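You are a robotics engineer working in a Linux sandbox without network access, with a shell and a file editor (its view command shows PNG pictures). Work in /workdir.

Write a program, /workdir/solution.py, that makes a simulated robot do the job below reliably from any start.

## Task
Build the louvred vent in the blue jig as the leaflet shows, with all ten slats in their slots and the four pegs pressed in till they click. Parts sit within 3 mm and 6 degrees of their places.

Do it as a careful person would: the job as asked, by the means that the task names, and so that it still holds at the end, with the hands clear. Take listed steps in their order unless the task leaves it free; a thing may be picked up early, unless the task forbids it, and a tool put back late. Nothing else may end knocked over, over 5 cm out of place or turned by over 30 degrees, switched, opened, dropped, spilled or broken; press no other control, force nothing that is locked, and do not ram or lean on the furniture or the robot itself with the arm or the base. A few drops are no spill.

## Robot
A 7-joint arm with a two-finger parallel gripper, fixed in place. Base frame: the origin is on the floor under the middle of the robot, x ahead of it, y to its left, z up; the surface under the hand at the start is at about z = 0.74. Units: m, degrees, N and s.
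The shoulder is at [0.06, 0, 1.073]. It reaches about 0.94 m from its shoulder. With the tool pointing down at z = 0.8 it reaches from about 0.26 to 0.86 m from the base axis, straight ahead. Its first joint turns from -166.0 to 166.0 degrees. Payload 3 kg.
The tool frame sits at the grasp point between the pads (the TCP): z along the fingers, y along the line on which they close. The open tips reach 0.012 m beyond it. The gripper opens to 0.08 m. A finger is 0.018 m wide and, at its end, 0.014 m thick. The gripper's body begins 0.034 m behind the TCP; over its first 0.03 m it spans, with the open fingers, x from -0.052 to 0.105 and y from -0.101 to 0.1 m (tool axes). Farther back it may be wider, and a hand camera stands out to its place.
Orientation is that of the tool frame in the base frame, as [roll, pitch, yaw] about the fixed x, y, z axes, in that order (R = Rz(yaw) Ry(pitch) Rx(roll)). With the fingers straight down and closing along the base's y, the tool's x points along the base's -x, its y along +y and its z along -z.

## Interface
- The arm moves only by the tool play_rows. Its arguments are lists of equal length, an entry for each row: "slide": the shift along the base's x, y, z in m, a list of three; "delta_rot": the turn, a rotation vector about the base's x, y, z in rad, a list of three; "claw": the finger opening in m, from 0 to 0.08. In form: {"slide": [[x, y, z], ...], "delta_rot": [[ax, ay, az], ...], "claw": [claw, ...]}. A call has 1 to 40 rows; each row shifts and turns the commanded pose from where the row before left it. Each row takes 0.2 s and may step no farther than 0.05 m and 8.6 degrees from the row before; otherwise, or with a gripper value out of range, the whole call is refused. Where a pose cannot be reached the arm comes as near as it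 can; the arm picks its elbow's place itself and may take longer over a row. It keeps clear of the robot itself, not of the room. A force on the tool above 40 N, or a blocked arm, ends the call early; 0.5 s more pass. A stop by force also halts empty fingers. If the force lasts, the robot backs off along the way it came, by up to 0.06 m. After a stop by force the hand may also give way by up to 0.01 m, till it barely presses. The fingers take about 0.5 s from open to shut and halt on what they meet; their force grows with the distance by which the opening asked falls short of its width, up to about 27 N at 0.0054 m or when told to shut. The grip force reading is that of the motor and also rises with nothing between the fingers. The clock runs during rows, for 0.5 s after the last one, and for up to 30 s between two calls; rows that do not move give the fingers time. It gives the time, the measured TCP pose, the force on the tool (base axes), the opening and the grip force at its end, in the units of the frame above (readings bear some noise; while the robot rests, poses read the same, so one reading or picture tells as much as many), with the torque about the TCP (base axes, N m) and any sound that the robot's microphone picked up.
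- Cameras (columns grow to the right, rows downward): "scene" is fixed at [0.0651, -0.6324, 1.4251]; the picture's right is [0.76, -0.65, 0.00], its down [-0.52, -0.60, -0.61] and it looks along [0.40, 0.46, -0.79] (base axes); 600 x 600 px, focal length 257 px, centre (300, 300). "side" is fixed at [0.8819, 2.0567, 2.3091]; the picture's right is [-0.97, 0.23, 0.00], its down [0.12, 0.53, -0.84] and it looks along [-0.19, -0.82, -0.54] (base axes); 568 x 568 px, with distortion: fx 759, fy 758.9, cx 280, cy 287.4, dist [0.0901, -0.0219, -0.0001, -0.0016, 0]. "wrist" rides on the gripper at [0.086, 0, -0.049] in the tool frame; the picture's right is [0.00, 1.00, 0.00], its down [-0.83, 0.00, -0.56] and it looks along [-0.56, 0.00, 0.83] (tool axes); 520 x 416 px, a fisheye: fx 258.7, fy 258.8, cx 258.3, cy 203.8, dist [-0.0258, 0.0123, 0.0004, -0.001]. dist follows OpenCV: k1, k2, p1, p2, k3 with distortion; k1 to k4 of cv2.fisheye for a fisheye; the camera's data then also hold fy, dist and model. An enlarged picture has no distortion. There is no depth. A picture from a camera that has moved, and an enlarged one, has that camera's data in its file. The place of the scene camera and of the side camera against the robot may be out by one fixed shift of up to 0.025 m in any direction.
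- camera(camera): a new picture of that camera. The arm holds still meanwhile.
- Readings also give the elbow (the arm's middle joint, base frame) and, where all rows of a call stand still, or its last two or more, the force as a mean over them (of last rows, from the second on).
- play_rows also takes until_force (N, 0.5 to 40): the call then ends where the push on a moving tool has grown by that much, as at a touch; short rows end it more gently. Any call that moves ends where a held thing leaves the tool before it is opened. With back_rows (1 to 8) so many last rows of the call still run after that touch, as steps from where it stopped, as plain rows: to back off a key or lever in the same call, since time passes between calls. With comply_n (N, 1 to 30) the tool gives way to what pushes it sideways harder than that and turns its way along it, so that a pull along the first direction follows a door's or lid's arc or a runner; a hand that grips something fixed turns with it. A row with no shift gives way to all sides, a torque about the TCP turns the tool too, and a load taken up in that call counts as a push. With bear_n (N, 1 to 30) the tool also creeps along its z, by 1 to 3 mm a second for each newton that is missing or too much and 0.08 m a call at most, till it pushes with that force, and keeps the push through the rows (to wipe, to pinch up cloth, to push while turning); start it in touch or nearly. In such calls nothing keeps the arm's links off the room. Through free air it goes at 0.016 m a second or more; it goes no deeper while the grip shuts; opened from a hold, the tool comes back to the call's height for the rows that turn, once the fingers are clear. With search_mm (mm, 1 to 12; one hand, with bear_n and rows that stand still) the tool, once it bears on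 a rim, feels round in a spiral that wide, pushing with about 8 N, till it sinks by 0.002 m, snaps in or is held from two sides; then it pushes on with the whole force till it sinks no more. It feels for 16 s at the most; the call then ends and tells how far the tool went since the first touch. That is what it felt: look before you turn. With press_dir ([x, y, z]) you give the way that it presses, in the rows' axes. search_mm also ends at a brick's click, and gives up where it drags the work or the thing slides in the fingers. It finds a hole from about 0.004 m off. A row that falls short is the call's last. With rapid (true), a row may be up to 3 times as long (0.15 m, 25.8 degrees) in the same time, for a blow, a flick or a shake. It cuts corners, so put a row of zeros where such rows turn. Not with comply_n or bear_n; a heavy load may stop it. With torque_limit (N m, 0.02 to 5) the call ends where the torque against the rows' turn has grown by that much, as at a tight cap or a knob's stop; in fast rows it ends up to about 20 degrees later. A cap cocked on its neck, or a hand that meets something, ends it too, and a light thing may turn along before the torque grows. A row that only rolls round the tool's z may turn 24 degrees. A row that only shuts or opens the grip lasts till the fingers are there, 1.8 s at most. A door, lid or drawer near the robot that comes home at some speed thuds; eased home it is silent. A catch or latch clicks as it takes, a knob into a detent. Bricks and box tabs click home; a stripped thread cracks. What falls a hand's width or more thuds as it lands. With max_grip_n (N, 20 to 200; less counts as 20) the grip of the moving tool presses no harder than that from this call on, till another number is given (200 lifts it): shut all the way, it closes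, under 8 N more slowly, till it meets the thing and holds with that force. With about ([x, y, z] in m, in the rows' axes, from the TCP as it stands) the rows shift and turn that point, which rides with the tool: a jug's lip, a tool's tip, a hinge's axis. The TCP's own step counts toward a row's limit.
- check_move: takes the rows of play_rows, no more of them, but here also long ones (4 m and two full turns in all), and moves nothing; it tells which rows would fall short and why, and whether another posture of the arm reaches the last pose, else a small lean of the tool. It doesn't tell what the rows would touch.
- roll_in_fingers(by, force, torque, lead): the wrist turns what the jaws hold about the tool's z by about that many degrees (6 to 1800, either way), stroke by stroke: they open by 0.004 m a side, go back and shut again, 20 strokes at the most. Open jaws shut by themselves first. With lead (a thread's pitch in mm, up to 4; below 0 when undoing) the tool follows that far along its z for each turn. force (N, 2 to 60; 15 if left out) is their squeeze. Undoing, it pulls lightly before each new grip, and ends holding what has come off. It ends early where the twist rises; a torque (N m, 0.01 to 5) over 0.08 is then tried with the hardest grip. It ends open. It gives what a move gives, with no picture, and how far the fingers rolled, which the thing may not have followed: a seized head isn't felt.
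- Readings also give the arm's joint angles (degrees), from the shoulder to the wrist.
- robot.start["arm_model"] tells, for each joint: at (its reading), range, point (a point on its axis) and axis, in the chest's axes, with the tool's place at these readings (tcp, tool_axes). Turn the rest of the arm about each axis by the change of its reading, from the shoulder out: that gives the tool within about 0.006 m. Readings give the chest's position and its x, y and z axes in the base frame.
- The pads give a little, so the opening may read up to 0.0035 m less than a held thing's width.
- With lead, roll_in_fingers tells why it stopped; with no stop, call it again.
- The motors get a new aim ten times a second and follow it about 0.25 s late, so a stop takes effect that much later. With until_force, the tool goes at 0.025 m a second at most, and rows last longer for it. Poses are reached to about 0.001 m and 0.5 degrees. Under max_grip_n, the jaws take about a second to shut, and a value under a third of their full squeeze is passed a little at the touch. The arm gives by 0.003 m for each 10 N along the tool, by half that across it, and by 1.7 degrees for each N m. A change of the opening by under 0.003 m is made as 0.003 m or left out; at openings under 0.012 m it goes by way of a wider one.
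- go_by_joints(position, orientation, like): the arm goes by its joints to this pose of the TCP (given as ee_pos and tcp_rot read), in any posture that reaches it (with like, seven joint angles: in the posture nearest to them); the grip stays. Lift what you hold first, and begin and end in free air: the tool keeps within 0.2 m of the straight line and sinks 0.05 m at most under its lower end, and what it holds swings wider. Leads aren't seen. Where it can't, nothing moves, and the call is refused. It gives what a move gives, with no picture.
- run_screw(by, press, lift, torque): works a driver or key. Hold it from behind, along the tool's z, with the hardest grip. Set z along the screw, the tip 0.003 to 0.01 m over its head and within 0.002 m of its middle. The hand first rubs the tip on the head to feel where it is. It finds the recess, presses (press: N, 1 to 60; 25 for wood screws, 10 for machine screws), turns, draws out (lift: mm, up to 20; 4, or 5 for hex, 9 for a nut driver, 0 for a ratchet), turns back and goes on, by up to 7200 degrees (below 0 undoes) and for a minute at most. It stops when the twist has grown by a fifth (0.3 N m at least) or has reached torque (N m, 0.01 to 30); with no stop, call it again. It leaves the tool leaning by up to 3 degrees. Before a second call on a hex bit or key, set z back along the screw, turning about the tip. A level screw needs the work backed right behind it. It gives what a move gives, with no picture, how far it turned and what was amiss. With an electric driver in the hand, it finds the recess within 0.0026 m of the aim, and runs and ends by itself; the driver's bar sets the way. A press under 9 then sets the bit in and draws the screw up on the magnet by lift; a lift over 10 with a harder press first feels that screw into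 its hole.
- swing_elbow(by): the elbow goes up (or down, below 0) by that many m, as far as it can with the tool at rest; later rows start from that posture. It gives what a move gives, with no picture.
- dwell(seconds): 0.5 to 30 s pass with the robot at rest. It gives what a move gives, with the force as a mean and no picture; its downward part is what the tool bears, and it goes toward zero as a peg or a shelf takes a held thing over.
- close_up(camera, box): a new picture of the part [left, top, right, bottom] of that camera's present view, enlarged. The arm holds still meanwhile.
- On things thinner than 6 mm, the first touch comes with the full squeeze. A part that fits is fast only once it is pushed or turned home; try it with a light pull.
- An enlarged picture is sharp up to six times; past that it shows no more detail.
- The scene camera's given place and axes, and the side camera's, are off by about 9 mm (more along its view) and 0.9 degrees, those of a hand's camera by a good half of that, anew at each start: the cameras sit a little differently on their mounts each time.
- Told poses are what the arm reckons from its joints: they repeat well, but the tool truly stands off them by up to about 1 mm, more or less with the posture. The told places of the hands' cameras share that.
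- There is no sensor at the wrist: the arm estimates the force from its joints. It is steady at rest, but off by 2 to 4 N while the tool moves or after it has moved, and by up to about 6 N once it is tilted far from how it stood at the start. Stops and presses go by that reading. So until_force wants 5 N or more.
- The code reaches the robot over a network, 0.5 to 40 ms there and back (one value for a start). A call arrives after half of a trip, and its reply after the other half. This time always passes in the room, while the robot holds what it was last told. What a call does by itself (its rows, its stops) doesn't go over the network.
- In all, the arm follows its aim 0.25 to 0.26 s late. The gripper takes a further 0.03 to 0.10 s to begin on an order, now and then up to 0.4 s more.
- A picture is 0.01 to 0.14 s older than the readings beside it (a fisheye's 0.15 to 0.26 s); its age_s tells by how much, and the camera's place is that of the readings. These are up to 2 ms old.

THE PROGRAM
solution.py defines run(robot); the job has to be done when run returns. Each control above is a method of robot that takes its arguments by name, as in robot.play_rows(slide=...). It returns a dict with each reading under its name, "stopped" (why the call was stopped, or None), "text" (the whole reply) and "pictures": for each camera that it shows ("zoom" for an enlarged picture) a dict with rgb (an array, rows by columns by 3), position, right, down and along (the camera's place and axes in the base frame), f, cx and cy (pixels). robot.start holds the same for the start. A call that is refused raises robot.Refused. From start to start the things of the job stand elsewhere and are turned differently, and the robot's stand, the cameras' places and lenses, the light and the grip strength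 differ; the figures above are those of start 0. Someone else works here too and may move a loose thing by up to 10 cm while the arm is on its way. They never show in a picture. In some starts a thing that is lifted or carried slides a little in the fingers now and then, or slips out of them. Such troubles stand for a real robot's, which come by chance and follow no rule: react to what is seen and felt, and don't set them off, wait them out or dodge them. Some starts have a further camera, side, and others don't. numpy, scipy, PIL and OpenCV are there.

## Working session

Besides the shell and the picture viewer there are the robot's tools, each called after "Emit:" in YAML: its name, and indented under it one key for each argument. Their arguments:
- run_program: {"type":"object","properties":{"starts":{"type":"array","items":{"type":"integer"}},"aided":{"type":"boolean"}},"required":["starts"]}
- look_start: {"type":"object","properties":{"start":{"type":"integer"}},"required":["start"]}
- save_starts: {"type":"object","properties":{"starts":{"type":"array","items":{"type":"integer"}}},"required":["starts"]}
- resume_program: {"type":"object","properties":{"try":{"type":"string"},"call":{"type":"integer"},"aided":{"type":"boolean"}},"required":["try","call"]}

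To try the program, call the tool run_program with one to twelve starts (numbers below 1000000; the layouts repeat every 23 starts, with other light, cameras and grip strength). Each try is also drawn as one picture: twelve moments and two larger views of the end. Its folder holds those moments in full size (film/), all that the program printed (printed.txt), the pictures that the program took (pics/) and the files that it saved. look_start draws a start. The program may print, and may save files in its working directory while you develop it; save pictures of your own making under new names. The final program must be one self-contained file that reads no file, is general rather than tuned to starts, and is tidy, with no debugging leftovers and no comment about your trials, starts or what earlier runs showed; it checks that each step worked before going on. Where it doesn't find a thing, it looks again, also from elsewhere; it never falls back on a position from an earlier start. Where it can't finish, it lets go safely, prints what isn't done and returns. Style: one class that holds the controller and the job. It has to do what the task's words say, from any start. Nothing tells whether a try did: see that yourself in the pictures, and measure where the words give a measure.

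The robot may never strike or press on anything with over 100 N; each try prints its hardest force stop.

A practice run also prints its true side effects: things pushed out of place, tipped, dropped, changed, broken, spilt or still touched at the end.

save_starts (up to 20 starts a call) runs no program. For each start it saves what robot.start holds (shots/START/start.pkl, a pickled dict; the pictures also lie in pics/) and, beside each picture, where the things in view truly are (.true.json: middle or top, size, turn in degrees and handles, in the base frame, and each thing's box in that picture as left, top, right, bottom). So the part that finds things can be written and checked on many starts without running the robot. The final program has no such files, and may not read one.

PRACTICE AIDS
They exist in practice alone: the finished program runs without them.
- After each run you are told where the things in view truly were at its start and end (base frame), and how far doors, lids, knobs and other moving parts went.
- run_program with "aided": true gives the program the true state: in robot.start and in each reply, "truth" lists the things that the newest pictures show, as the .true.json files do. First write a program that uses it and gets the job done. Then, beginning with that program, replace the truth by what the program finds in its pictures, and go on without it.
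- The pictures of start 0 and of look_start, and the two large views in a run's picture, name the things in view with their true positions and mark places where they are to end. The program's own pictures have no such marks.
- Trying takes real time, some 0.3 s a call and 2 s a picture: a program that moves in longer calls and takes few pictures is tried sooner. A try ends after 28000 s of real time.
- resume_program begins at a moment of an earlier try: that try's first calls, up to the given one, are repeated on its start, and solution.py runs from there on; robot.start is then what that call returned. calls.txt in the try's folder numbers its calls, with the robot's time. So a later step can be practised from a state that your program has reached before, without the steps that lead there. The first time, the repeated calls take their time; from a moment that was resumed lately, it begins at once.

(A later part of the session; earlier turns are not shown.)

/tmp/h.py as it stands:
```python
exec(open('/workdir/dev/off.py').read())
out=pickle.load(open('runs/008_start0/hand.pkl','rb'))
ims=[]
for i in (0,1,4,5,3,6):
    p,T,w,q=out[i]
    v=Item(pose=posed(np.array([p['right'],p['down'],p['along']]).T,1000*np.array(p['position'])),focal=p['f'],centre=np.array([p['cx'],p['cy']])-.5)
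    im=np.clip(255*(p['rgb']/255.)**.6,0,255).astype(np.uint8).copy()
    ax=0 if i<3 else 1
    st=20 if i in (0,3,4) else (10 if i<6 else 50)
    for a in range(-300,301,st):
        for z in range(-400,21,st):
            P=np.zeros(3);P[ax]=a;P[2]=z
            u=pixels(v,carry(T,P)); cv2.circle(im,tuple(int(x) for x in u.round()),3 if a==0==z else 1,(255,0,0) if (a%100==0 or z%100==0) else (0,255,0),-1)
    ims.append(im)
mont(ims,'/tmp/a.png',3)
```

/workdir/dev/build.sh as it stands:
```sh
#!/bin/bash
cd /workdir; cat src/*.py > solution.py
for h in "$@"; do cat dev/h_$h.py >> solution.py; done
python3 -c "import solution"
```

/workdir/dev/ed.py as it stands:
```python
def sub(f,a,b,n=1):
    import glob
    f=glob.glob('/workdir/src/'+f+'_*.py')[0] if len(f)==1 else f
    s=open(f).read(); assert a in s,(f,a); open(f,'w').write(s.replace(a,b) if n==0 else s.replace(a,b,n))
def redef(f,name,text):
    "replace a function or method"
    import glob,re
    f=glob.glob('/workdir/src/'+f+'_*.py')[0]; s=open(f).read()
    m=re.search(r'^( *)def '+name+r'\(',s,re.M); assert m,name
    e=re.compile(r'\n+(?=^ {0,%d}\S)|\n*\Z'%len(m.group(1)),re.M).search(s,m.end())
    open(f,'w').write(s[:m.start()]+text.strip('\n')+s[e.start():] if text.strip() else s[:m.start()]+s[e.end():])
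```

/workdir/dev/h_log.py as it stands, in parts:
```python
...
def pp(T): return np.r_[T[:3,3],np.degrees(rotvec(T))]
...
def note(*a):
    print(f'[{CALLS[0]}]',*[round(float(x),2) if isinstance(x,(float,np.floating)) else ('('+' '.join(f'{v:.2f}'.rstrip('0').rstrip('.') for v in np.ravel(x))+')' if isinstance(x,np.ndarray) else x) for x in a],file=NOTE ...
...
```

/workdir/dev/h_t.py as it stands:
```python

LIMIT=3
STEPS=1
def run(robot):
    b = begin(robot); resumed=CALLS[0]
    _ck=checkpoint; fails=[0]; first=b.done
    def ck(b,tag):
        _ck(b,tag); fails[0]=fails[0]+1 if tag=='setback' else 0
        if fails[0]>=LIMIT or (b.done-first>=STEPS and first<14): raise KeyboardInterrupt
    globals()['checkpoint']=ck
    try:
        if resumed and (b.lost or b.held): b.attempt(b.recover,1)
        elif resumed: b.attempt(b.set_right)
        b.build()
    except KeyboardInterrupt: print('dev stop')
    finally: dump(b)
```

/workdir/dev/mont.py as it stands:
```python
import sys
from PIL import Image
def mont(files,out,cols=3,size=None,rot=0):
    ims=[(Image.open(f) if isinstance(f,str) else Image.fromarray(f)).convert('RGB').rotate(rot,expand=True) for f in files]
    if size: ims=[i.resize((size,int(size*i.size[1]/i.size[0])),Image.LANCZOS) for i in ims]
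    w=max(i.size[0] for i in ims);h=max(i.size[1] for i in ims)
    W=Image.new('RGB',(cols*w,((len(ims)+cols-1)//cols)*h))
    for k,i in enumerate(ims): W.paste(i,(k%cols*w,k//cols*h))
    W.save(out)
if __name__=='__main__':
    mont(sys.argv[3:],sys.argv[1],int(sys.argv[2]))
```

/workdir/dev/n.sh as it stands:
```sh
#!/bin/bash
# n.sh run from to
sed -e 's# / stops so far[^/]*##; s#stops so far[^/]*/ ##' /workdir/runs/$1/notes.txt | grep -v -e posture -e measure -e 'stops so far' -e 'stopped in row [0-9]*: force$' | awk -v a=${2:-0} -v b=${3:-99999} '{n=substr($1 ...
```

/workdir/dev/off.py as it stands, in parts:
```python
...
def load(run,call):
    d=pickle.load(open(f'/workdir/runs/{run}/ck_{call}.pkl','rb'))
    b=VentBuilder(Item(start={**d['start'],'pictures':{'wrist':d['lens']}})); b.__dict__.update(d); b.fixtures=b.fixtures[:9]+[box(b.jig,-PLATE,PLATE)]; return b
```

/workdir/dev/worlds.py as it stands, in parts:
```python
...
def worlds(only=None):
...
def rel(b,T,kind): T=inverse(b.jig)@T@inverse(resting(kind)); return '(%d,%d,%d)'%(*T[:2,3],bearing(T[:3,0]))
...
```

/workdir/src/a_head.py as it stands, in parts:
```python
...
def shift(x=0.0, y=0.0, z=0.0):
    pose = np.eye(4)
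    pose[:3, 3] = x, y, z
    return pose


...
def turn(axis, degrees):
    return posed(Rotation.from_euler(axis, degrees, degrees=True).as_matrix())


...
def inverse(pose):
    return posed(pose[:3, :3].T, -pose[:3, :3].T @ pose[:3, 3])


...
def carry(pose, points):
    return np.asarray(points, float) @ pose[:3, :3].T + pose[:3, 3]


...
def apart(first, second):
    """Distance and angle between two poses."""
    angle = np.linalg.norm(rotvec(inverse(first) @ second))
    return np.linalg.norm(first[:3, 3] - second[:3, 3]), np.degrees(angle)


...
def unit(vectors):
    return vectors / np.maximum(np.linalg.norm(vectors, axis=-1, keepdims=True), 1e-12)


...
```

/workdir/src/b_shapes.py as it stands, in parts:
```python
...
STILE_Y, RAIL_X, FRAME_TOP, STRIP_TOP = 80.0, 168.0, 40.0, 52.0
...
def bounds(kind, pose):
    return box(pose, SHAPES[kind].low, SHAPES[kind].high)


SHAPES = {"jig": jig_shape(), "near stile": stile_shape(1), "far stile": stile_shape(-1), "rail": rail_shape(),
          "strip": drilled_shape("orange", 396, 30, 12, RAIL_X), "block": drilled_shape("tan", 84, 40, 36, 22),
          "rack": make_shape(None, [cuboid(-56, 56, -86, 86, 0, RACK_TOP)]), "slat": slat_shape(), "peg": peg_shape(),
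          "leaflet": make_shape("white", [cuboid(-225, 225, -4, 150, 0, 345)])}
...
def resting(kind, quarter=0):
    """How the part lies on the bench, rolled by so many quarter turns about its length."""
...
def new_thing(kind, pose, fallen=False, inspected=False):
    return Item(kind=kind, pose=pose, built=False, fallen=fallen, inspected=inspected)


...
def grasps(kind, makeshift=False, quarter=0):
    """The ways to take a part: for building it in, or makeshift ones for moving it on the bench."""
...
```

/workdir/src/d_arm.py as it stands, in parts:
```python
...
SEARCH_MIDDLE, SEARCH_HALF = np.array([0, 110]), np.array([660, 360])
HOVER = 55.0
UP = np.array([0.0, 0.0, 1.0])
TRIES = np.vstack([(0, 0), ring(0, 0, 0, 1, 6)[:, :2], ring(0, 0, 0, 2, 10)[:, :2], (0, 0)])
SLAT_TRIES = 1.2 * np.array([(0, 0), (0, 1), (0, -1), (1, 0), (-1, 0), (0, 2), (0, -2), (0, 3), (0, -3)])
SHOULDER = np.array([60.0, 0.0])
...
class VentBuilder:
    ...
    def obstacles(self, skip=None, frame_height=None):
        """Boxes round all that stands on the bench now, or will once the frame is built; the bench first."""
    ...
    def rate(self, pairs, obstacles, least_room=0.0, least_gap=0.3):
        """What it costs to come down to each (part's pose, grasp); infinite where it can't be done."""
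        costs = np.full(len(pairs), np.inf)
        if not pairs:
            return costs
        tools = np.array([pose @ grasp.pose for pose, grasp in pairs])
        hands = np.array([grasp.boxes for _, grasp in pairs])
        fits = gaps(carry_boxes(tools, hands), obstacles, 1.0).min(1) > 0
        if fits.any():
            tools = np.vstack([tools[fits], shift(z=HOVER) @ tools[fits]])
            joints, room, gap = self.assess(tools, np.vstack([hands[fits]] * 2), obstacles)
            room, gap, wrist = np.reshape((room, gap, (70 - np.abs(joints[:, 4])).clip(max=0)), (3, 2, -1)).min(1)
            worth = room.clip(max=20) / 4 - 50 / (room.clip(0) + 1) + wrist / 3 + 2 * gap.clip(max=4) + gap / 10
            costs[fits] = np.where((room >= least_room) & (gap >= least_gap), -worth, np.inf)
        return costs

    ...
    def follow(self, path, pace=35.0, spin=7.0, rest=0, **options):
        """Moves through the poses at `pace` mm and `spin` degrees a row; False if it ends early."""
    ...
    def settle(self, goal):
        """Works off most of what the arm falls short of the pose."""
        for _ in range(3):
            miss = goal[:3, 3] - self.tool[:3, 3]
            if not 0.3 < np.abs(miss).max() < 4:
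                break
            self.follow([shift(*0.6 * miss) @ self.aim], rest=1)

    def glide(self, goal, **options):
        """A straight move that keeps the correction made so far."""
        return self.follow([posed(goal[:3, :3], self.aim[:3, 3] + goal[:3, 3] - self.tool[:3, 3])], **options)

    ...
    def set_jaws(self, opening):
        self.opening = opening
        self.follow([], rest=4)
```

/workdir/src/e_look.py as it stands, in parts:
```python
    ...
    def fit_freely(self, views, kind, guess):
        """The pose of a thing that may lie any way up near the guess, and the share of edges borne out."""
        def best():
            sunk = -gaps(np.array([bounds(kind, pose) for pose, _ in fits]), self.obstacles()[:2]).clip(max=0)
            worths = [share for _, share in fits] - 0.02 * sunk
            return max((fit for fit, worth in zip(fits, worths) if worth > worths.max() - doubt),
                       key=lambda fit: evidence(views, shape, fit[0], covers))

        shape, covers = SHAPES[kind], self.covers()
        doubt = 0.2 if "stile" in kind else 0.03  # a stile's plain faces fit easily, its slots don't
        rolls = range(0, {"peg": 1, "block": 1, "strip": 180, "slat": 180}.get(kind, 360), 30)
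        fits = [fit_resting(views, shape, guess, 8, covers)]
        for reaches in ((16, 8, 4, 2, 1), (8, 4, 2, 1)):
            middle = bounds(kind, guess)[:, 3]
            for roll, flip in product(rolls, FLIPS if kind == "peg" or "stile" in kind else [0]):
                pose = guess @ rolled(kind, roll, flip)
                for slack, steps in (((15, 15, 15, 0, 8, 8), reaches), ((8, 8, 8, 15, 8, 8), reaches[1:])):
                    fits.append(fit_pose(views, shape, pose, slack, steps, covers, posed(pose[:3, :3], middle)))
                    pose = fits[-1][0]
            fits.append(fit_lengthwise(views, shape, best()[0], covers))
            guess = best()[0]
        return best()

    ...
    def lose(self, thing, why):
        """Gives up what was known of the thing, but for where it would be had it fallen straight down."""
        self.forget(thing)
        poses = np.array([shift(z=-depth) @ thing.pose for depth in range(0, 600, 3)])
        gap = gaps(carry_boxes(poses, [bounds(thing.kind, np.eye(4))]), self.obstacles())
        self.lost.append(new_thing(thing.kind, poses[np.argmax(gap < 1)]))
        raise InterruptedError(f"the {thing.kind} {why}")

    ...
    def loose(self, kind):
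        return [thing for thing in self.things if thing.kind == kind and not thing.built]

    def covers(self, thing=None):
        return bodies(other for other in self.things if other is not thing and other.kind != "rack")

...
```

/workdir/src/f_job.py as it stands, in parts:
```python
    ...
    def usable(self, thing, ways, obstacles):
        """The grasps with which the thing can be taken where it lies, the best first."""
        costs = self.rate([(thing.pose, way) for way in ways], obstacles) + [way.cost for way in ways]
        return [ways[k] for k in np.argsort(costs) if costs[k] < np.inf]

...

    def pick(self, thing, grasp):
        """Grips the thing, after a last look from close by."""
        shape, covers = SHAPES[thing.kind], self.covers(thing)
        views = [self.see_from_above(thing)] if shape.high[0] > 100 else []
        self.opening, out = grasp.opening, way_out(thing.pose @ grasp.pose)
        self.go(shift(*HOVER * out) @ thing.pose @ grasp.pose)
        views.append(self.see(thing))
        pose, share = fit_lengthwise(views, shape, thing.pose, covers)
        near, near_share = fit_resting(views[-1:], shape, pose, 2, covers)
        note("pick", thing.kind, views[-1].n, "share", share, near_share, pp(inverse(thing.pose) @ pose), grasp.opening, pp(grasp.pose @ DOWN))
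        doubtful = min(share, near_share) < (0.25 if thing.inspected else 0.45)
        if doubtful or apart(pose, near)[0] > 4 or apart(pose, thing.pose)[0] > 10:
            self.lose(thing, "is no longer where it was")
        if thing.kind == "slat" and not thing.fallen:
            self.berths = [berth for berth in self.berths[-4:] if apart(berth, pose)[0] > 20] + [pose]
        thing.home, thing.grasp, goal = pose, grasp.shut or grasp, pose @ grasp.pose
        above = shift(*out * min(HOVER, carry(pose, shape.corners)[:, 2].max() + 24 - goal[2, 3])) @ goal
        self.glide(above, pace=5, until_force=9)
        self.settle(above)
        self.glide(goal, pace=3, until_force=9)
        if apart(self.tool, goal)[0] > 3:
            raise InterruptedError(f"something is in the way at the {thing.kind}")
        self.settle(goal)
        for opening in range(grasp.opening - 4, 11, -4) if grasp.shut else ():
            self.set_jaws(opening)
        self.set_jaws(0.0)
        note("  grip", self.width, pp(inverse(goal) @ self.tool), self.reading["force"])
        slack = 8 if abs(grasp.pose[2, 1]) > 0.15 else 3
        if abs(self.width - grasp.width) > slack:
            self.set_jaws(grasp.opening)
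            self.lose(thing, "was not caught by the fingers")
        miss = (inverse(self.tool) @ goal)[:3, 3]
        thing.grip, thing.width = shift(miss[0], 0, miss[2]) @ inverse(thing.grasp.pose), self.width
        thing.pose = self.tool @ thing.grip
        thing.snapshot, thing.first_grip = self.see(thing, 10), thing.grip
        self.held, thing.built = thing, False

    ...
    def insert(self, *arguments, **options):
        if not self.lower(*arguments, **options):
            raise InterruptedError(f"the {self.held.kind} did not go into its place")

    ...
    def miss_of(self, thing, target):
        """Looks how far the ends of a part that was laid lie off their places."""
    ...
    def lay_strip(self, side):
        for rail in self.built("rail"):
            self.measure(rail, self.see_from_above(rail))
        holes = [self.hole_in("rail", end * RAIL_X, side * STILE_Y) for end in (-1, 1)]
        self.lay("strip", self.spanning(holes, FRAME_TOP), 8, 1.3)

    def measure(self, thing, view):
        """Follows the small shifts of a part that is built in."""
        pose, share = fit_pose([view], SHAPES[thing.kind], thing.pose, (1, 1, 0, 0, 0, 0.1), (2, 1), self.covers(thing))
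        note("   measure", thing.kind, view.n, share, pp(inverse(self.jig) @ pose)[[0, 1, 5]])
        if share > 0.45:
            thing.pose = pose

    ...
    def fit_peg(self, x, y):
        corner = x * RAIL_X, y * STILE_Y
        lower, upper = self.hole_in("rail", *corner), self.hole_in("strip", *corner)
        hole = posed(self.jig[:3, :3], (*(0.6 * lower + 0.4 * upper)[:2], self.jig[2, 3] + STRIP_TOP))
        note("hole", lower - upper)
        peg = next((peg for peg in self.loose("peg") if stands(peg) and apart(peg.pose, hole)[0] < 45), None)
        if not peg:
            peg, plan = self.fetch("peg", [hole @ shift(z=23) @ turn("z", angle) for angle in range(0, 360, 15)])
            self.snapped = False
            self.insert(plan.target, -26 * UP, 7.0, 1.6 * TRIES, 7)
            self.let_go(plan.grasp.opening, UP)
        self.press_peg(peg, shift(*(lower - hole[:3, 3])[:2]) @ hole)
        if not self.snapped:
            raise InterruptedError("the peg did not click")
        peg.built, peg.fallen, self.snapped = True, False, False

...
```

View /tmp/a.png

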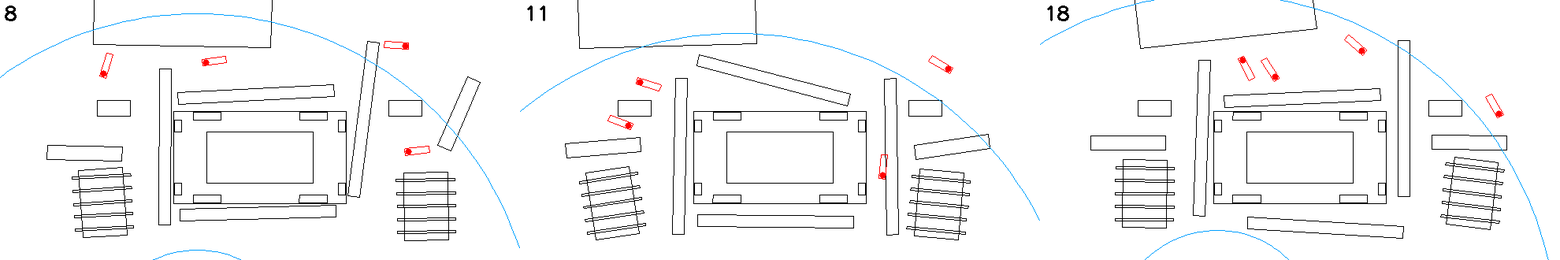

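```bash
cd /workdir
cat > dev/farmap.py <<'E'
exec(open('/workdir/dev/off.py').read())
b=load('041_start34',50); ways=grasps('peg',True); print(len(ways))
for az in (-50,10):
  for r in (855,865,872,879,886,893):
    row=[]
    for a in range(0,360,15):
        t=new_thing('peg',shift(*SHOULDER,b.bench)@turn('z',az)@shift(r)@turn('z',a)@resting('peg'))
        ok=b.usable(t,[w for w in ways if (t.pose@w.pose)[:2,2]@unit(t.pose[:2,3]-SHOULDER)>.2],b.obstacles()[:1])
        row.append({8:'s',16:'h',60:'e'}[ok[0].width]+f'{min(len(ok),99):<2d}' if ok else ' . ')
    print(az,r,*row)
E
time python3 dev/farmap.py; cat > /tmp/t.py <<'E'
exec(open('/workdir/dev/worlds.py').read())
for n,b in worlds():
    t=max(b.loose('peg'),key=lambda t:np.hypot(*t.pose[:2,3]-SHOULDER)); m=bounds('peg',t.pose)[:,3]
    print(n,int(np.hypot(*m[:2]-SHOULDER)),int(np.hypot(*m[:2])),rel(b,t.pose,'peg'),end='; ')
E
python3 /tmp/t.py
```

```text
1140
-50 855 h99 h90 s52 s68 e30 e42 e30 e38 s44 h99 h99 h99 h99 h99 h84 h92 e30 e38 e30 e42 s48 s72 h94 h86
-50 865 h81 h77 s48 s56 e28 e12 e18 e26 s36 h80 h90 h99 h94 h99 s38 h74 e28 e12 e18 e30 s40 s56 s68 h73
-50 872 s52 s56 s44 s48 e28 e4  e6  e16 s24 h46 h72 h72 h60 h72 s32 h48 e20 e4  e6  e16 s36 s48 s60 s48
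-50 879 s36 s42 s36 s32 e20 e4  e4  e16 s12 h25 h52 h52 h48 h52 s16 h21 e16 e4  e4  e16 s20 s32 s44 s38
-50 886 s24 s28 s22 s16 s12 e4  e4  e4  s4  s8  h31 h44 h40 h44 s8  s4  s4  e4  e4  e6  s12 s20 s26 s24
-50 893 s12 s14 s12 s4  s4   .   .   .   .   .  h18 h30 h36 h30  .   .   .   .   .   .  s4  s10 s12 s14
10 855 h99 h90 s52 s68 e30 e42 e30 e38 s44 h98 h99 h99 h99 h99 h84 h92 e30 e38 e28 e42 s48 s72 h94 h86
10 865 h81 h77 s48 s56 e28 e10 e18 e26 s36 h77 h90 h99 h94 h99 s36 h74 e28 e10 e18 e30 s40 s56 s68 h73
10 872 s52 s56 s44 s48 e28 e4  e6  e16 s24 h46 h70 h72 h60 h72 s30 h46 e20 e4  e6  e16 s36 s48 s60 s48
10 879 s36 s42 s34 s32 s20 e4  e4  e16 s12 h25 h52 h52 h48 h52 s16 h21 e16 e4  e4  e16 s20 s32 s42 s38
10 886 s24 s26 s20 s16 s12 e4  e4  e4  s4  s8  h31 h44 h40 h44 s8  s4  s4  e4  e4  e4  s12 s20 s24 s24
10 893 s12 s14 s12 s4  s4   .   .   .   .   .  h18 h27 h36 h27  .   .   .   .   .   .  s4  s8  s12 s12
0 825 868 (372,199,-43); 1 820 831 (-503,108,-46); 2 768 801 (547,-37,-105); 3 754 781 (-390,201,109); 4 825 871 (421,246,-82); 5 795 842 (348,176,154); 6 845 888 (494,155,86); 7 640 692 (229,158,111); 8 880 929 (346,284,-3); 9 702 760 (50,247,-21); 10 674 734 (-17,238,176); 11 878 937 (408,235,-31); 12 766 825 (82,318,-60); 13 839 886 (329,207,72); 14 787 836 (421,188,51); 15 821 877 (191,259,-39); 16 681 717 (342,13,-3); 17 700 731 (551,-44,-93); 18 873 910 (494,131,-60); 19 813 861 (338,257,79); 
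real	0m40.813s
user	0m40.429s
sys	0m0.204s
```

```bash
cd /workdir; python3 - <<'E'
import sys; sys.path.insert(0,'dev')
from ed import *
sub('f','''        above = shift(*out * min(HOVER, carry(pose, shape.corners)[:, 2].max() + 24 - goal[2, 3])) @ goal
        self.glide(above, pace=5, until_force=9)
        self.settle(above)
        self.glide(goal, pace=3, until_force=9)
        if apart(self.tool, goal)[0] > 3:
            raise InterruptedError(f"something is in the way at the {thing.kind}")
        self.settle(goal)
''','''        if not self.reach_down(goal, out * min(HOVER, carry(pose, shape.corners)[:, 2].max() + 24 - goal[2, 3])):
            grasp.cost += SHUNNED
            raise InterruptedError(f"something is in the way at the {thing.kind}")
''')
sub('f','''            self.set_jaws(grasp.opening)
            self.lose(thing, "was not''','''            grasp.cost += SHUNNED
            self.set_jaws(grasp.opening)
            self.lose(thing, "was not''')
sub('f','''    def pick(self, thing, grasp):''','''    def reach_down(self, goal, way_up):
        """Brings the open fingers down round a thing; where one meets a rim it tries a little aside."""
        for aside in (0, 1.5, -1.5):
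            low = goal @ shift(y=aside)
            self.glide(shift(*way_up) @ low, pace=5, until_force=12)
            self.settle(shift(*way_up) @ low)
            self.glide(low, pace=3, until_force=9)
            if apart(self.tool, low)[0] < 3:
                self.settle(low)
                return True
            note("  BLOCKED", aside, pp(inverse(low) @ self.tool))
            self.follow([shift(*5 * unit(way_up)) @ self.aim], pace=3)
        return False

    def pick(self, thing, grasp):''')
sub('d','''HOVER = 55.0
''','''HOVER = 55.0
SHUNNED = 12.0  # what a grasp costs more once it has failed
''')
sub('d','''            worth = room.clip(max=20) / 4 - 50 / (room.clip(0) + 1) + wrist / 3 + 2 * gap.clip(max=4) + gap / 10
''','''            worth = room.clip(max=20) / 4 - 50 / (room.clip(0) + 1) + wrist / 3 + 7 * gap.clip(0, 4) ** 0.5 + gap / 10
''')
sub('e','''for pose, _ in fits]), self.obstacles()[:2]).clip(max=0)''','''for pose, _ in fits]), ground).clip(max=0)''')
sub('e','''        shape, covers = SHAPES[kind], self.covers()
        doubt''','''        shape, covers, ground = SHAPES[kind], self.covers(), self.obstacles()[:2]
        if shape.high[0] > 100:  # the shorter parts reach into slots and holes
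            ground += [bounds(thing.kind, thing.pose) for thing in self.things if thing.built]
        doubt''')
E
grep -n 'def shift' src/a_head.py; cat dev/insp.py; python3 dev/plansim.py 2>&1 | cut -c1-330
```

```text
22:def shift(x=0.0, y=0.0, z=0.0):
exec(open('/workdir/dev/off.py').read())
import re
rng=np.random.default_rng(0)
for run in sys.argv[1:]:
    r=Run(run); b=r.b
    for l in open(r.dir+'/notes.txt'):
        m=re.search(r'inspect ([a-z ]+) (\d+) ',l)
        if not m: continue
        kind,n=m.group(1),int(m.group(2)); v=np.array(re.findall(r'\(([^)]*)\)',l)[-1].split(),float)
        g=b.jig@twist(np.r_[v[:3],np.radians(v[3:])]); b.things=r.log[n]['things']
        if 'from' not in l: g=shift(*rng.normal(0,4,3))@g
        V=[b.anchored(r.view(i)) for i in range(n,n+3)]; t0=time.time()
        p,s=b.fit_freely(V,kind,g); print(run,kind,n,round(s,2),bounds(kind,p)[:,3].round(),'roll',round(bearing(p[2,2:0:-1])),'was',round(bearing(g[2,2:0:-1])),round(time.time()-t0))
0 9 0:peg(372,199,-43)->(316,255,-73)w60 0:peg(-308,177,101)->(-323,191,-18)w16 0:peg(-413,211,-65)->(-423,193,-155)w16 0:peg(342,95,-2)->(306,-39,87)w60
1 7 0:peg(-452,3,-24)->(-452,23,-24)w16 0:peg(270,-8,-77)->(290,26,-17)w16 2:rail(-453,195,177)->(-473,161,117)w38
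2 7 0:peg(206,-138,157)->(196,-156,7)w8 0:peg(-121,162,-142)->(-111,179,157)w16 0:peg(547,-37,-105)->(547,-37,-75)w16
3 7 0:peg(-138,245,-167)->(-166,217,-167)w60 0:peg(-390,201,109)->(-408,191,-160)w16 0:peg(285,66,-173)->(285,66,-53)w16
4 7 0:peg(-230,148,-36)->(-31,263,-36)w16 0:strip(-18,-182,178)->X 1:strip(-18,-182,178)->(91,-182,178)w30
5 6 0:peg(-453,197,-2)->(-453,217,-32)w16 0:peg(-223,107,169)->(-513,107,169)w16 0:peg(223,18,-57)->(187,154,2)w8
6 12 0:peg(-190,209,-136)->(-190,209,-166)w16 0:peg(-325,201,-122)->(-360,221,177)w16 0:peg(494,155,86)->(569,-124,116)w8
7 7 0:peg(-227,-141,-42)->(-333,-169,-102)w16 0:peg(173,126,145)->(173,266,145)w16
8 14 0:peg(346,284,-3)->X 0:peg(-115,244,-171)->(114,244,-21)w60 0:peg(-390,233,-106)->(-400,215,-166)w16 1:peg(346,284,-3)->(225,214,-33)w8
9 6 0:peg(-160,143,2)->(90,288,-27)w16 0:strip(-18,-140,178)->(58,-160,178)w30
10 8 0:peg(-17,238,176)->(2,238,-153)w16 0:peg(330,18,-27)->(504,-28,-57)w8 0:strip(0,-136,1)->(113,288,1)w30 3:rail(506,234,160)->(506,234,-139)w41
11 15 0:peg(408,235,-31)->X 0:peg(-333,185,162)->(-333,185,12)w16 0:peg(-405,89,-21)->(-463,104,-81)w60 0:peg(262,-23,-95)->X 1:peg(408,235,-31)->X 1:peg(262,-23,-95)->(282,-23,-65)w16 2:peg(408,235,-31)->X 4:peg(408,235,-31)->(268,235,-61)w60
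12 8 0:peg(312,180,55)->(326,195,145)w16 0:peg(82,318,-60)->(82,318,-30)w16 0:peg(-170,-122,-27)->(-350,189,2)w60 0:strip(9,-179,3)->(123,245,3)w30
Traceback (most recent call last):
  File "/workdir/dev/plansim.py", line 16, in <module>
    t=min(b.loose(kind),key=lambda t:apart(t.pose,targets[0])[0]); ob=b.obstacles(t)
ValueError: min() iterable argument is empty
```

```bash
cd /workdir; sed -i 's/^STEPS=1$/STEPS=99/' dev/h_t.py; bash dev/build.sh log t; rm -f notes.txt; python3 dev/insp.py 041_start24 041_start25 041_start23 | grep -v -e peg -e rail
```

```text
041_start24 slat 92 0.77 [690.  49. 768.] roll 0 was 0 6
041_start24 strip 140 0.68 [406. 322. 781.] roll 9 was 0 6
041_start25 far stile 53 0.81 [ 572. -206.  782.] roll 3 was 0 15
041_start25 slat 117 0.85 [355. 323. 770.] roll 0 was 0 3
041_start25 slat 137 0.7 [ 487. -356.  755.] roll 90 was 90 3
041_start25 slat 143 0.86 [419. 338. 826.] roll -62 was -141 3
041_start25 slat 149 0.74 [388. 330. 770.] roll 175 was 180 6
041_start25 strip 209 0.88 [ 574. -110.  795.] roll 1 was 0 3
041_start25 strip 224 0.77 [ 570. -110.  799.] roll 152 was 66 6
041_start23 slat 121 0.89 [ 450. -354.  792.] roll 94 was 90 3
041_start23 slat 125 0.9 [ 495. -454.  743.] roll 96 was 90 4
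```

Emit:
run_program:
  starts: [11,18,32]
  aided: true

```text
start 11: the program ran to its end; ended at 1524 s after 879 calls; force stops 1, the hardest at 40 N; side effects: none; picture: runs/042_start11/film.png
truly, at the start (base frame, m): near louvre stile middle [0.285, 0.489, 0.76], turned -136.0 degrees; dovetailed rail middle [0.164, 0.642, 0.76], turned 50.0 degrees; cover strip middle [0.341, 0.201, 0.746], turned -46.0 degrees; louvre slat middle [0.04, 0.473, 0.77], turned -98.0 degrees; louvre slat middle [0.06, 0.499, 0.77], turned -98.0 degrees; louvre slat middle [0.079, 0.526, 0.77], turned -96.0 degrees; louvre slat middle [0.099, 0.552, 0.77], turned -98.0 degrees; louvre slat middle [0.118, 0.579, 0.77], turned -98.0 degrees; far louvre stile middle [0.665, 0.109, 0.76], turned 46.0 degrees; dovetailed rail middle [0.791, 0.017, 0.76], turned 54.0 degrees; cover strip middle [0.59, 0.458, 0.746], turned -60.0 degrees; louvre slat middle [0.613, -0.104, 0.77], turned -132.0 degrees; louvre slat middle [0.638, -0.083, 0.77], turned -132.0 degrees; louvre slat middle [0.664, -0.062, 0.77], turned -132.0 degrees; louvre slat middle [0.689, -0.041, 0.77], turned -132.0 degrees; louvre slat middle [0.715, -0.02, 0.77], turned -132.0 degrees
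truly, at the end (base frame, m): near louvre stile middle [0.407, 0.251, 0.769], turned -45.0 degrees; dovetailed rail middle [0.344, 0.427, 0.769], turned -45.0 degrees; cover strip middle [0.407, 0.251, 0.795], turned -45.0 degrees; louvre slat middle [0.552, 0.219, 0.769], turned 135.0 degrees; louvre slat middle [0.433, 0.338, 0.769], turned 135.0 degrees; louvre slat middle [0.413, 0.358, 0.769], turned 135.0 degrees; louvre slat middle [0.393, 0.377, 0.769], turned 135.0 degrees; louvre slat middle [0.374, 0.397, 0.769], turned 135.0 degrees; far louvre stile middle [0.52, 0.365, 0.769], turned -45.0 degrees; dovetailed rail middle [0.582, 0.189, 0.769], turned -45.0 degrees; cover strip middle [0.52, 0.364, 0.795], turned -45.0 degrees; louvre slat middle [0.532, 0.239, 0.769], turned 135.0 degrees; louvre slat middle [0.512, 0.259, 0.769], turned 135.0 degrees; louvre slat middle [0.492, 0.278, 0.769], turned 135.0 degrees; louvre slat middle [0.472, 0.298, 0.769], turned 135.0 degrees; louvre slat middle [0.453, 0.318, 0.769], turned 135.0 degrees
Setback: the peg is no longer where it was.
The vent is built.

start 18: the program ran to its end; ended at 1425 s after 814 calls; force stops 0; side effects: none; picture: runs/042_start18/film.png
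truly, at the start (base frame, m): near louvre stile middle [0.494, 0.04, 0.76], turned 178.0 degrees; dovetailed rail middle [0.482, 0.227, 0.76], turned 0.0 degrees; cover strip middle [0.267, -0.275, 0.746], turned -93.0 degrees; louvre slat middle [0.287, 0.185, 0.77], turned 90.0 degrees; louvre slat middle [0.32, 0.185, 0.77], turned 90.0 degrees; louvre slat middle [0.353, 0.184, 0.77], turned 0.0 degrees; louvre slat middle [0.386, 0.184, 0.77], turned 90.0 degrees; louvre slat middle [0.419, 0.184, 0.77], turned 90.0 degrees; far louvre stile middle [0.544, -0.474, 0.76], turned -180.0 degrees; dovetailed rail middle [0.483, -0.64, 0.76], turned -1.0 degrees; cover strip middle [0.596, -0.216, 0.746], turned -88.0 degrees; louvre slat middle [0.289, -0.638, 0.77], turned 180.0 degrees; louvre slat middle [0.322, -0.642, 0.77], turned 180.0 degrees; louvre slat middle [0.355, -0.646, 0.77], turned 180.0 degrees; louvre slat middle [0.387, -0.65, 0.77], turned 180.0 degrees; louvre slat middle [0.42, -0.654, 0.77], turned 180.0 degrees
truly, at the end (base frame, m): near louvre stile middle [0.365, -0.21, 0.769], turned -90.0 degrees; dovetailed rail middle [0.446, -0.042, 0.769], turned -90.0 degrees; cover strip middle [0.366, -0.21, 0.795], turned 90.0 degrees; louvre slat middle [0.445, -0.196, 0.769], turned 90.0 degrees; louvre slat middle [0.445, -0.168, 0.769], turned 90.0 degrees; louvre slat middle [0.445, -0.14, 0.769], turned 90.0 degrees; louvre slat middle [0.445, -0.112, 0.769], turned 90.0 degrees; louvre slat middle [0.446, -0.084, 0.769], turned 90.0 degrees; far louvre stile middle [0.525, -0.21, 0.769], turned -90.0 degrees; dovetailed rail middle [0.446, -0.379, 0.769], turned -90.0 degrees; cover strip middle [0.526, -0.211, 0.795], turned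 -90.0 degrees; louvre slat middle [0.445, -0.336, 0.769], turned 90.0 degrees; louvre slat middle [0.445, -0.308, 0.769], turned 90.0 degrees; louvre slat middle [0.445, -0.28, 0.769], turned 90.0 degrees; louvre slat middle [0.446, -0.224, 0.769], turned 90.0 degrees; louvre slat middle [0.445, -0.252, 0.769], turned 90.0 degrees
Setback: the strip slipped out of the fingers.
The vent is built.

start 32: the program ran to its end; ended at 1297 s after 729 calls; force stops 0; side effects: none; picture: runs/042_start32/film.png
truly, at the start (base frame, m): near louvre stile middle [0.518, 0.154, 0.76], turned 176.0 degrees; dovetailed rail middle [0.538, 0.295, 0.76], turned -11.0 degrees; cover strip middle [0.355, -0.091, 0.746], turned -91.0 degrees; louvre slat middle [0.316, 0.324, 0.77], turned 179.0 degrees; louvre slat middle [0.349, 0.322, 0.77], turned 179.0 degrees; louvre slat middle [0.382, 0.321, 0.77], turned 180.0 degrees; louvre slat middle [0.415, 0.319, 0.77], turned 178.0 degrees; louvre slat middle [0.448, 0.317, 0.77], turned 179.0 degrees; far louvre stile middle [0.559, -0.363, 0.76], turned 4.0 degrees; dovetailed rail middle [0.659, -0.625, 0.76], turned -88.0 degrees; cover strip middle [0.683, -0.113, 0.746], turned -90.0 degrees; louvre slat middle [0.313, -0.541, 0.77], turned 180.0 degrees; louvre slat middle [0.346, -0.543, 0.77], turned 180.0 degrees; louvre slat middle [0.379, -0.545, 0.77], turned 180.0 degrees; louvre slat middle [0.412, -0.546, 0.77], turned 180.0 degrees; louvre slat middle [0.445, -0.548, 0.77], turned 180.0 degrees
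truly, at the end (base frame, m): near louvre stile middle [0.415, -0.11, 0.769], turned -90.0 degrees; dovetailed rail middle [0.496, 0.058, 0.769], turned 90.0 degrees; cover strip middle [0.415, -0.109, 0.795], turned -90.0 degrees; louvre slat middle [0.495, -0.235, 0.769], turned 90.0 degrees; louvre slat middle [0.495, -0.067, 0.769], turned 90.0 degrees; louvre slat middle [0.495, -0.039, 0.769], turned 90.0 degrees; louvre slat middle [0.495, -0.011, 0.769], turned 90.0 degrees; louvre slat middle [0.496, 0.017, 0.769], turned 90.0 degrees; far louvre stile middle [0.575, -0.11, 0.769], turned -90.0 degrees; dovetailed rail middle [0.496, -0.277, 0.769], turned 90.0 degrees; cover strip middle [0.576, -0.11, 0.795], turned -90.0 degrees; louvre slat middle [0.495, -0.207, 0.769], turned 90.0 degrees; louvre slat middle [0.496, -0.179, 0.769], turned 90.0 degrees; louvre slat middle [0.495, -0.151, 0.769], turned 90.0 degrees; louvre slat middle [0.495, -0.123, 0.769], turned 90.0 degrees; louvre slat middle [0.496, -0.095, 0.769], turned 90.0 degrees
The vent is built.
```

```bash
cd /workdir; grep -a -B3 -A2 -e '>.*40' -e SETBACK runs/042_start11/notes.txt | grep -v drift | cut -c1-200 | head -24; grep -a -h -e BLOCKED -e pressed runs/042_*/notes.txt | cut -c1-100;  grep -a -A5 'move aside peg (\(420\|50.\).*[^e]$' runs/042_start1[18]/notes.txt | grep -v drift | cut -c27-200; grep -a -B4 -A3 SETBACK runs/042_start18/notes.txt | cut -c1-170
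```

```text
[143] move aside peg (420.26 229.17 -0.85 22.62 81.8 -25.13) None
[143] move aside peg (260.51 -37.2 -0.86 67.04 61.63 -76.36) (287.63 -36.12 -0.85 47.1 74.21 -52.31)
[145] pick peg 41 share 0.14 0.16 (0.18 -3.14 1.41 0.82 -0 -0.11) 30 (-9.45 0 7.99 -120.44 -0 133.77)
[145] SETBACK the peg is no longer where it was
[146] CHECKPOINT setback 146 t 297.2
--
[573]    measure rail 128 0.88 (-168.4 0.3 -89.92)
[575]    measure rail 129 0.88 (167.7 0.4 -89.73)
[579] pick strip 131 share 1.0 1.0 (0.37 -0.28 0 -0 0 0) 46 (0 0 17.5 0 0 0)
[586]       > stopped in row 2: the force on the tool passed its limit at 40 N (the readings are from after the stop); the commanded pose is now the measured one
[586]   grip 29.0 (0.18 -0.28 -0.62 0.02 -0.01 -0.03) [-4.1, -1.0, 1.9]
[591]   in hand 133 (0 -0 0) 0.75 0.75
[758]   pressed True (0.01 -0.03 -0.33) 22.7 18
[798]   pressed True (0.26 0.05 -0.53) 22.3 18
[839]   pressed True (0.33 0.18 -0.33) 21.9 18
[875]   pressed True (0.27 0.37 -0.53) 21.5 18
[690]   pressed True (0.25 0.11 -0.3) 27.1 17
[735]   pressed True (-0.35 -0.11 -0.4) 23.7 18
[771]   pressed True (0.08 0.22 -0.3) 22.6 18
[810]   pressed True (0.28 0.13 -0.1) 20.1 18
[611]   pressed True (0.03 0.25 -0.12) 22.5 18
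[650]   pressed True (0.33 0.03 0.18) 20.5 18
[687]   pressed True (0.47 -0.11 -0.12) 25.3 18
[725]   pressed True (-0.13 0.12 0.38) 21.7 18
:[548] move aside peg (420.26 229.17 -0.85 22.62 81.8 -25.13) (275.05 224.13 -0.85 44.32 75.36 -49.22)
-[550] pick peg 124 share 0.8 0.8 (0.05 -0.26 0.51 0.52 -0 -0.05) 72 (-10.29 -2.4 -12.92 82.53 -30.52 -39.36)
-[556]   grip 58.2 (-0.07 -0.42 0.74 0.13 -0.21 0.04) [-5.0, 1.3, 1.9]
-[559] posture 0 (0.9 74.8 15.5 55.9 -39 7.2 -157.7) (11.44 72.51 1.6 59.29 1.71 3.21 -183.94)

:[457] move aside peg (500.94 118.67 -0.85 44.04 75.47 -48.91) (338.04 26.86 -0.85 65.21 64.61 -72.42)
-[459] pick peg 105 share 0.91 0.91 (0.01 -0.53 0.07 -0.32 0 0.03) 72 (-10.29 -2.4 -12.92 82.53 -30.52 -39.36)
-[468]   grip 58.6 (-0.03 -0.44 0.37 -0.46 -0.57 0.3) [2.5, 3.7, -0.7]
-[473]   in hand 107 (0 -0 0) 1.03 1.03
-[478]   down (0, 0) 0.41 (0.43 0.43) [-0.5, 4.1, 3.2] [-0.28, 0.04, -0.07]
[572]   placed 127 0.99 (-2.3 -1.82 0.13 0 -0.25 -1.18) (2.57 5.91 1.01)
[576] pick strip 129 share 0.95 0.97 (-0.05 -0.41 0 0 0 0.04) 36 (0 0 17.5 0 0 180)
[584]   grip 29.4 (0.1 0.13 0.05 -0.02 0.18 -0.14) [0.9, 1.4, 0.5]
[587]       > stopped in row 5: the held thing left the tool; the commanded pose is now the measured one
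[587] SETBACK the strip slipped out of the fingers
[588] CHECKPOINT setback 588 t 1007.1
[599]    drift (4 -7 34 123 4 78 -4) (39 -6 -0 123 -0 78 -0)
[600] posture 0 (4.5 -7.2 33.5 122.9 3.6 77.9 -3.6) (39.3 -5.72 -0 122.75 -0.1 77.96 -0.33)
```

View /workdir/runs/042_start11/film.png

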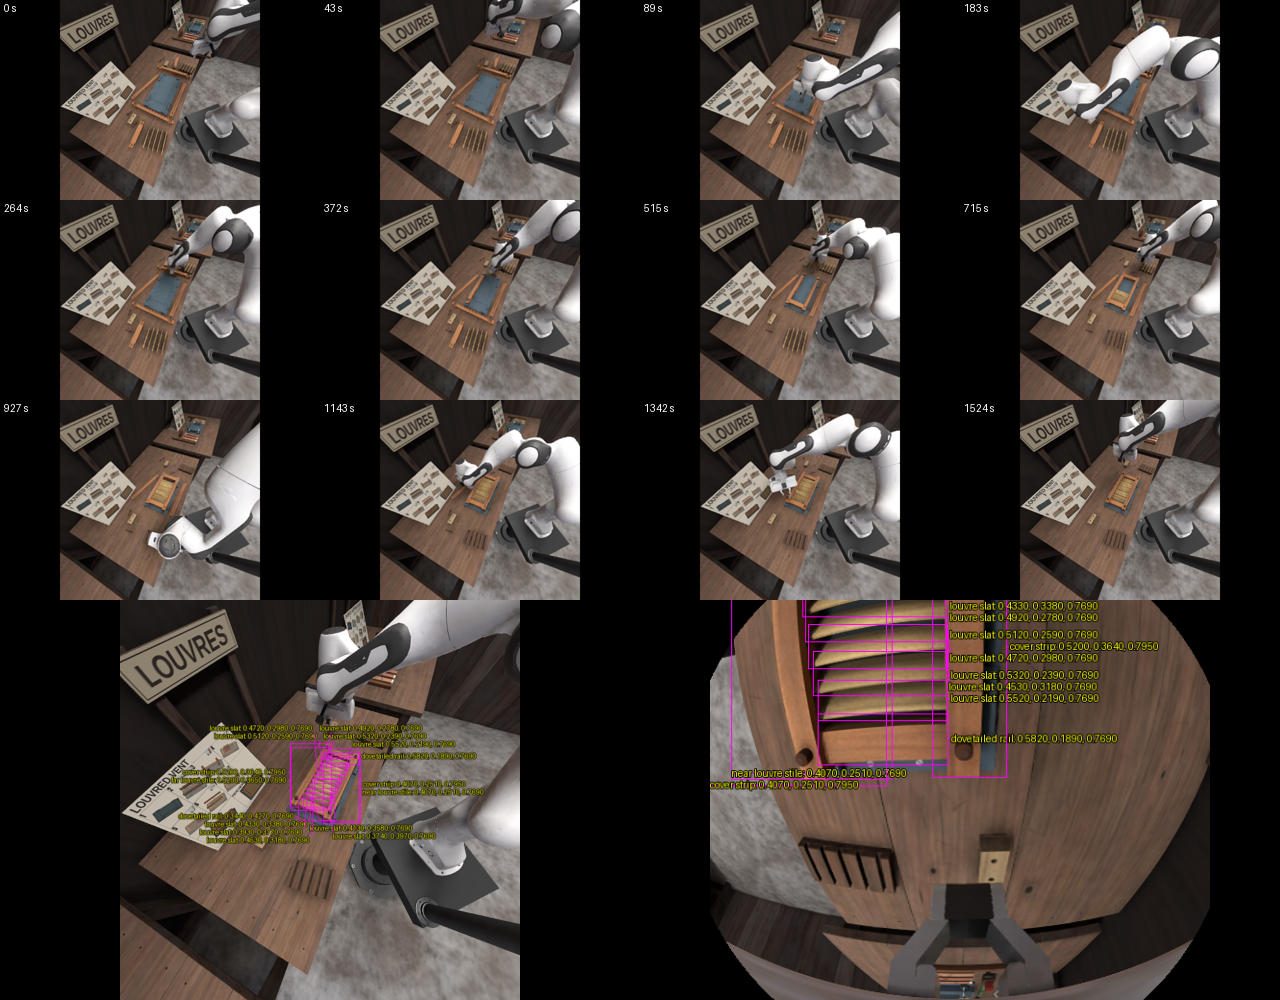

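```bash
cd /workdir; grep -a -H -A1 'passed its limit' runs/0[2-4]*/notes.txt | grep -v '^--' | sed 's/(the readings.*//; s/the force on the tool passed its limit//' | paste - - | cut -c6-190 | sed 's#runs/[^ ]*##' | tail -12; bash dev/n.sh 042_start18 540 660 | grep -v drift | head -32; grep -a -h -B6 'CHECKPOINT.*strip' runs/0[2-4]*/notes.txt | grep -a placed | cut -c1-90 | tail -30
```

```text
030_start6/notes.txt:[1187]       > stopped in row 2:  at 44 N 	       > stopped in row 4: force
041_start35/notes.txt:[214]       > stopped in row 6:  at 40 N 	   down (0, 0) 0.1 (0.1 0.1) [-0.6, -1.3, 1.0] [0.55, 0.09, 0.08]
042_start11/notes.txt:[586]       > stopped in row 2:  at 40 N 	   grip 29.0 (0.18 -0.28 -0.62 0.02 -0.01 -0.03) [-4.1, -1.0, 1.9]
[541]   placed 120 1.0 (0.24 -0.1 0.15 0 0.36 -0.2) (0.36 0.77 1.39)
[542] CHECKPOINT near cover strip 542 t 940.2
[550] pick strip 124 share 0.99 1.0 (-0.16 -0.14 0 0 0 0.05) 36 (0 0 17.5 0 0 180)
[557]   grip 29.1 (-0.06 -0.17 -0.26 0.29 -0.07 0.09) [1.6, 1.8, 1.7]
[562]   in hand 126 (-0.4 -0 0) 0.88 0.86
[562]   true strip (-0.5 0.32 -0.06) 1 (14)
[567]   down (0 0) 0.32 (0.32 0.32) [2.1, 0.9, 1.9] [-0.17, 0.17, 0.14]
[572]   placed 127 0.99 (-2.3 -1.82 0.13 0 -0.25 -1.18) (2.57 5.91 1.01)
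[576] pick strip 129 share 0.95 0.97 (-0.05 -0.41 0 0 0 0.04) 36 (0 0 17.5 0 0 180)
[584]   grip 29.4 (0.1 0.13 0.05 -0.02 0.18 -0.14) [0.9, 1.4, 0.5]
[587] SETBACK the strip slipped out of the fingers
[588] CHECKPOINT setback 588 t 1007.1
[612] still there? peg 0.56 0.78
[619] inspect strip 141 0.94 (-1.76 74.67 40.49 3.84 -0.17 -0.32) 0 from (-1.8 77.93 41.13 -0.02 -0.43 -0.9)
[628] pick strip 147 share 0.87 0.9 (-0.31 -0.13 0.01 -0 -0.01 -0.08) 46 (0 0 15 0 0 180)
[635]   grip 29.6 (-0.12 -0.2 0.09 -0.16 -0.13 -0.01) [0.8, -0.4, 2.2]
[640]   in hand 149 (0.4 -0 0) 0.9 0.9
[640]   true strip (0.27 -0.58 0.09) 3 (14)
[645]   down (0 0) 0.67 (0.67 0.67) [-1.2, 0.7, 6.2] [0.07, 0.0, 0.05]
[650]   placed 150 0.98 (-0.26 0.59 0.12 -0 -0.39 0.08) (0.37 0.86 1.47)
[651] CHECKPOINT far cover strip 651 t 1129.9
[651] hole (-0.66 0.34 -13.72)
[653] pick peg 151 share 0.81 0.83 (0.03 -0.19 0.32 0.03 -0 -0) 30 (-7.1 0 9.19 0 -50 0)
[571]   placed 122 0.95 (0.79 -0.12 0.11 0 0.13 0.23) (0.86 0.93 0.56)
[602]   placed 129 0.85 (0.96 0.34 0.17 -0 0.61 0.35) (1.06 1.55 2.29)
[544]   placed 110 0.96 (0.68 -0.08 0.16 0 0.24 -0.14) (0.77 0.57 1.01)
[575]   placed 117 0.93 (1.18 0.01 0.24 -0 0.36 -0.17) (1.29 0.61 1.47)
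[519]   placed 106 0.94 (1.17 0.71 0.03 -0 0.16 -0.18) (1.25 1.32 0.59)
[615]   placed 136 1.0 (0.33 -0.19 0.11 0 -0.19 0.02) (0.34 0.26 0.77)
[671]   placed 148 1.0 (-0.1 -0.37 0.16 -0 -0.36 0.2) (0.24 1.08 1.41)
[539]   placed 117 1.0 (0.33 0.71 0.12 0 -0.04 0.05) (0.34 0.87 0.25)
[574]   placed 124 1.0 (-0.91 1.13 0.15 0 -0.29 0.02) (0.98 1.2 1.16)
[517]   placed 114 1.0 (0.22 -0.06 0.14 0 0.06 0.04) (0.23 0.2 0.36)
[575]   placed 126 0.99 (0.43 1.01 0.02 -0 0.11 -0.06) (0.46 1.2 0.39)
[808]   placed 197 1.0 (-0.36 -0.2 0.09 0 0.16 -0.13) (0.4 0.65 0.64)
[895]   placed 223 1.0 (0.87 0.44 0.12 0 -0.29 0.11) (0.9 0.81 1.13)
[727]   placed 11 1.0 (-0.34 -0.15 0.12 -0 -0.57 -0.2) (0.42 0.84 2.1)
[758]   placed 18 0.97 (0.4 0.5 0.14 -0 0.21 0.05) (0.43 0.68 0.89)
[789]   placed 193 1.0 (0.27 0.43 0.15 0 0.26 -0.09) (0.35 0.74 1.05)
[620]   placed 148 1.0 (1.16 0.58 0.19 0 0.51 -0.01) (1.27 0.62 1.95)
[680]   placed 160 0.97 (0.45 -1.11 0.13 -0 0.26 0.11) (0.48 1.5 1.04)
[654]   placed 144 1.0 (-0.2 0.73 0.11 -0 -0.17 0.06) (0.25 0.95 0.71)
[712]   placed 156 1.0 (-0.51 -0.06 0.07 -0 0.37 -0.23) (0.56 0.87 1.36)
[541]   placed 120 1.0 (0.24 -0.1 0.15 0 0.36 -0.2) (0.36 0.77 1.39)
[650]   placed 150 0.98 (-0.26 0.59 0.12 -0 -0.39 0.08) (0.37 0.86 1.47)
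[517]   placed 113 1.0 (-0.57 0.01 0.15 0 -0.28 -0.22) (0.62 0.77 1.11)
[577]   placed 125 0.96 (0.46 0.59 0.14 0 -0.75 -0.1) (0.45 0.95 2.73)
```

```bash
cd /workdir; python3 - <<'E'
import sys; sys.path.insert(0,'dev')
from ed import *
sub('f','''    def measure(self, thing, view):''','''    def check_strip(self, side):
        """Lays a strip again that has been knocked out of its place before a peg held it."""
        things = [thing for thing in self.things if side * (inverse(self.jig) @ thing.pose)[1, 3] > 0]
        if any(map(stands, things)):
            return
        for strip in [thing for thing in things if thing.kind == "strip" and thing.built]:
            if self.miss_of(strip, strip.pose) < 2.0:
                return
            strip.built = False
        self.lay_strip(side)

    def measure(self, thing, view):''')
sub('f','''        corner = x * RAIL_X, y * STILE_Y
''','''        self.check_strip(y)
        corner = x * RAIL_X, y * STILE_Y
''')
E
cat dev/final.py; python3 dev/final.py; bash dev/build.sh log t
```

```text
import glob,re,ast
src=''.join(open(f).read() for f in sorted(glob.glob('/workdir/src/*.py')))
out=[l for l in src.split('\n') if not re.search(r'\b(note|checkpoint)\(',l)]
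text='\n'.join(out); ast.parse(text)
open('/workdir/solution.py','w').write(text)
print(len(out),'lines; long:',[i+1 for i,l in enumerate(out) if len(l)>120])
1886 lines; long: [123, 348, 426, 1351, 1378, 1860]
```

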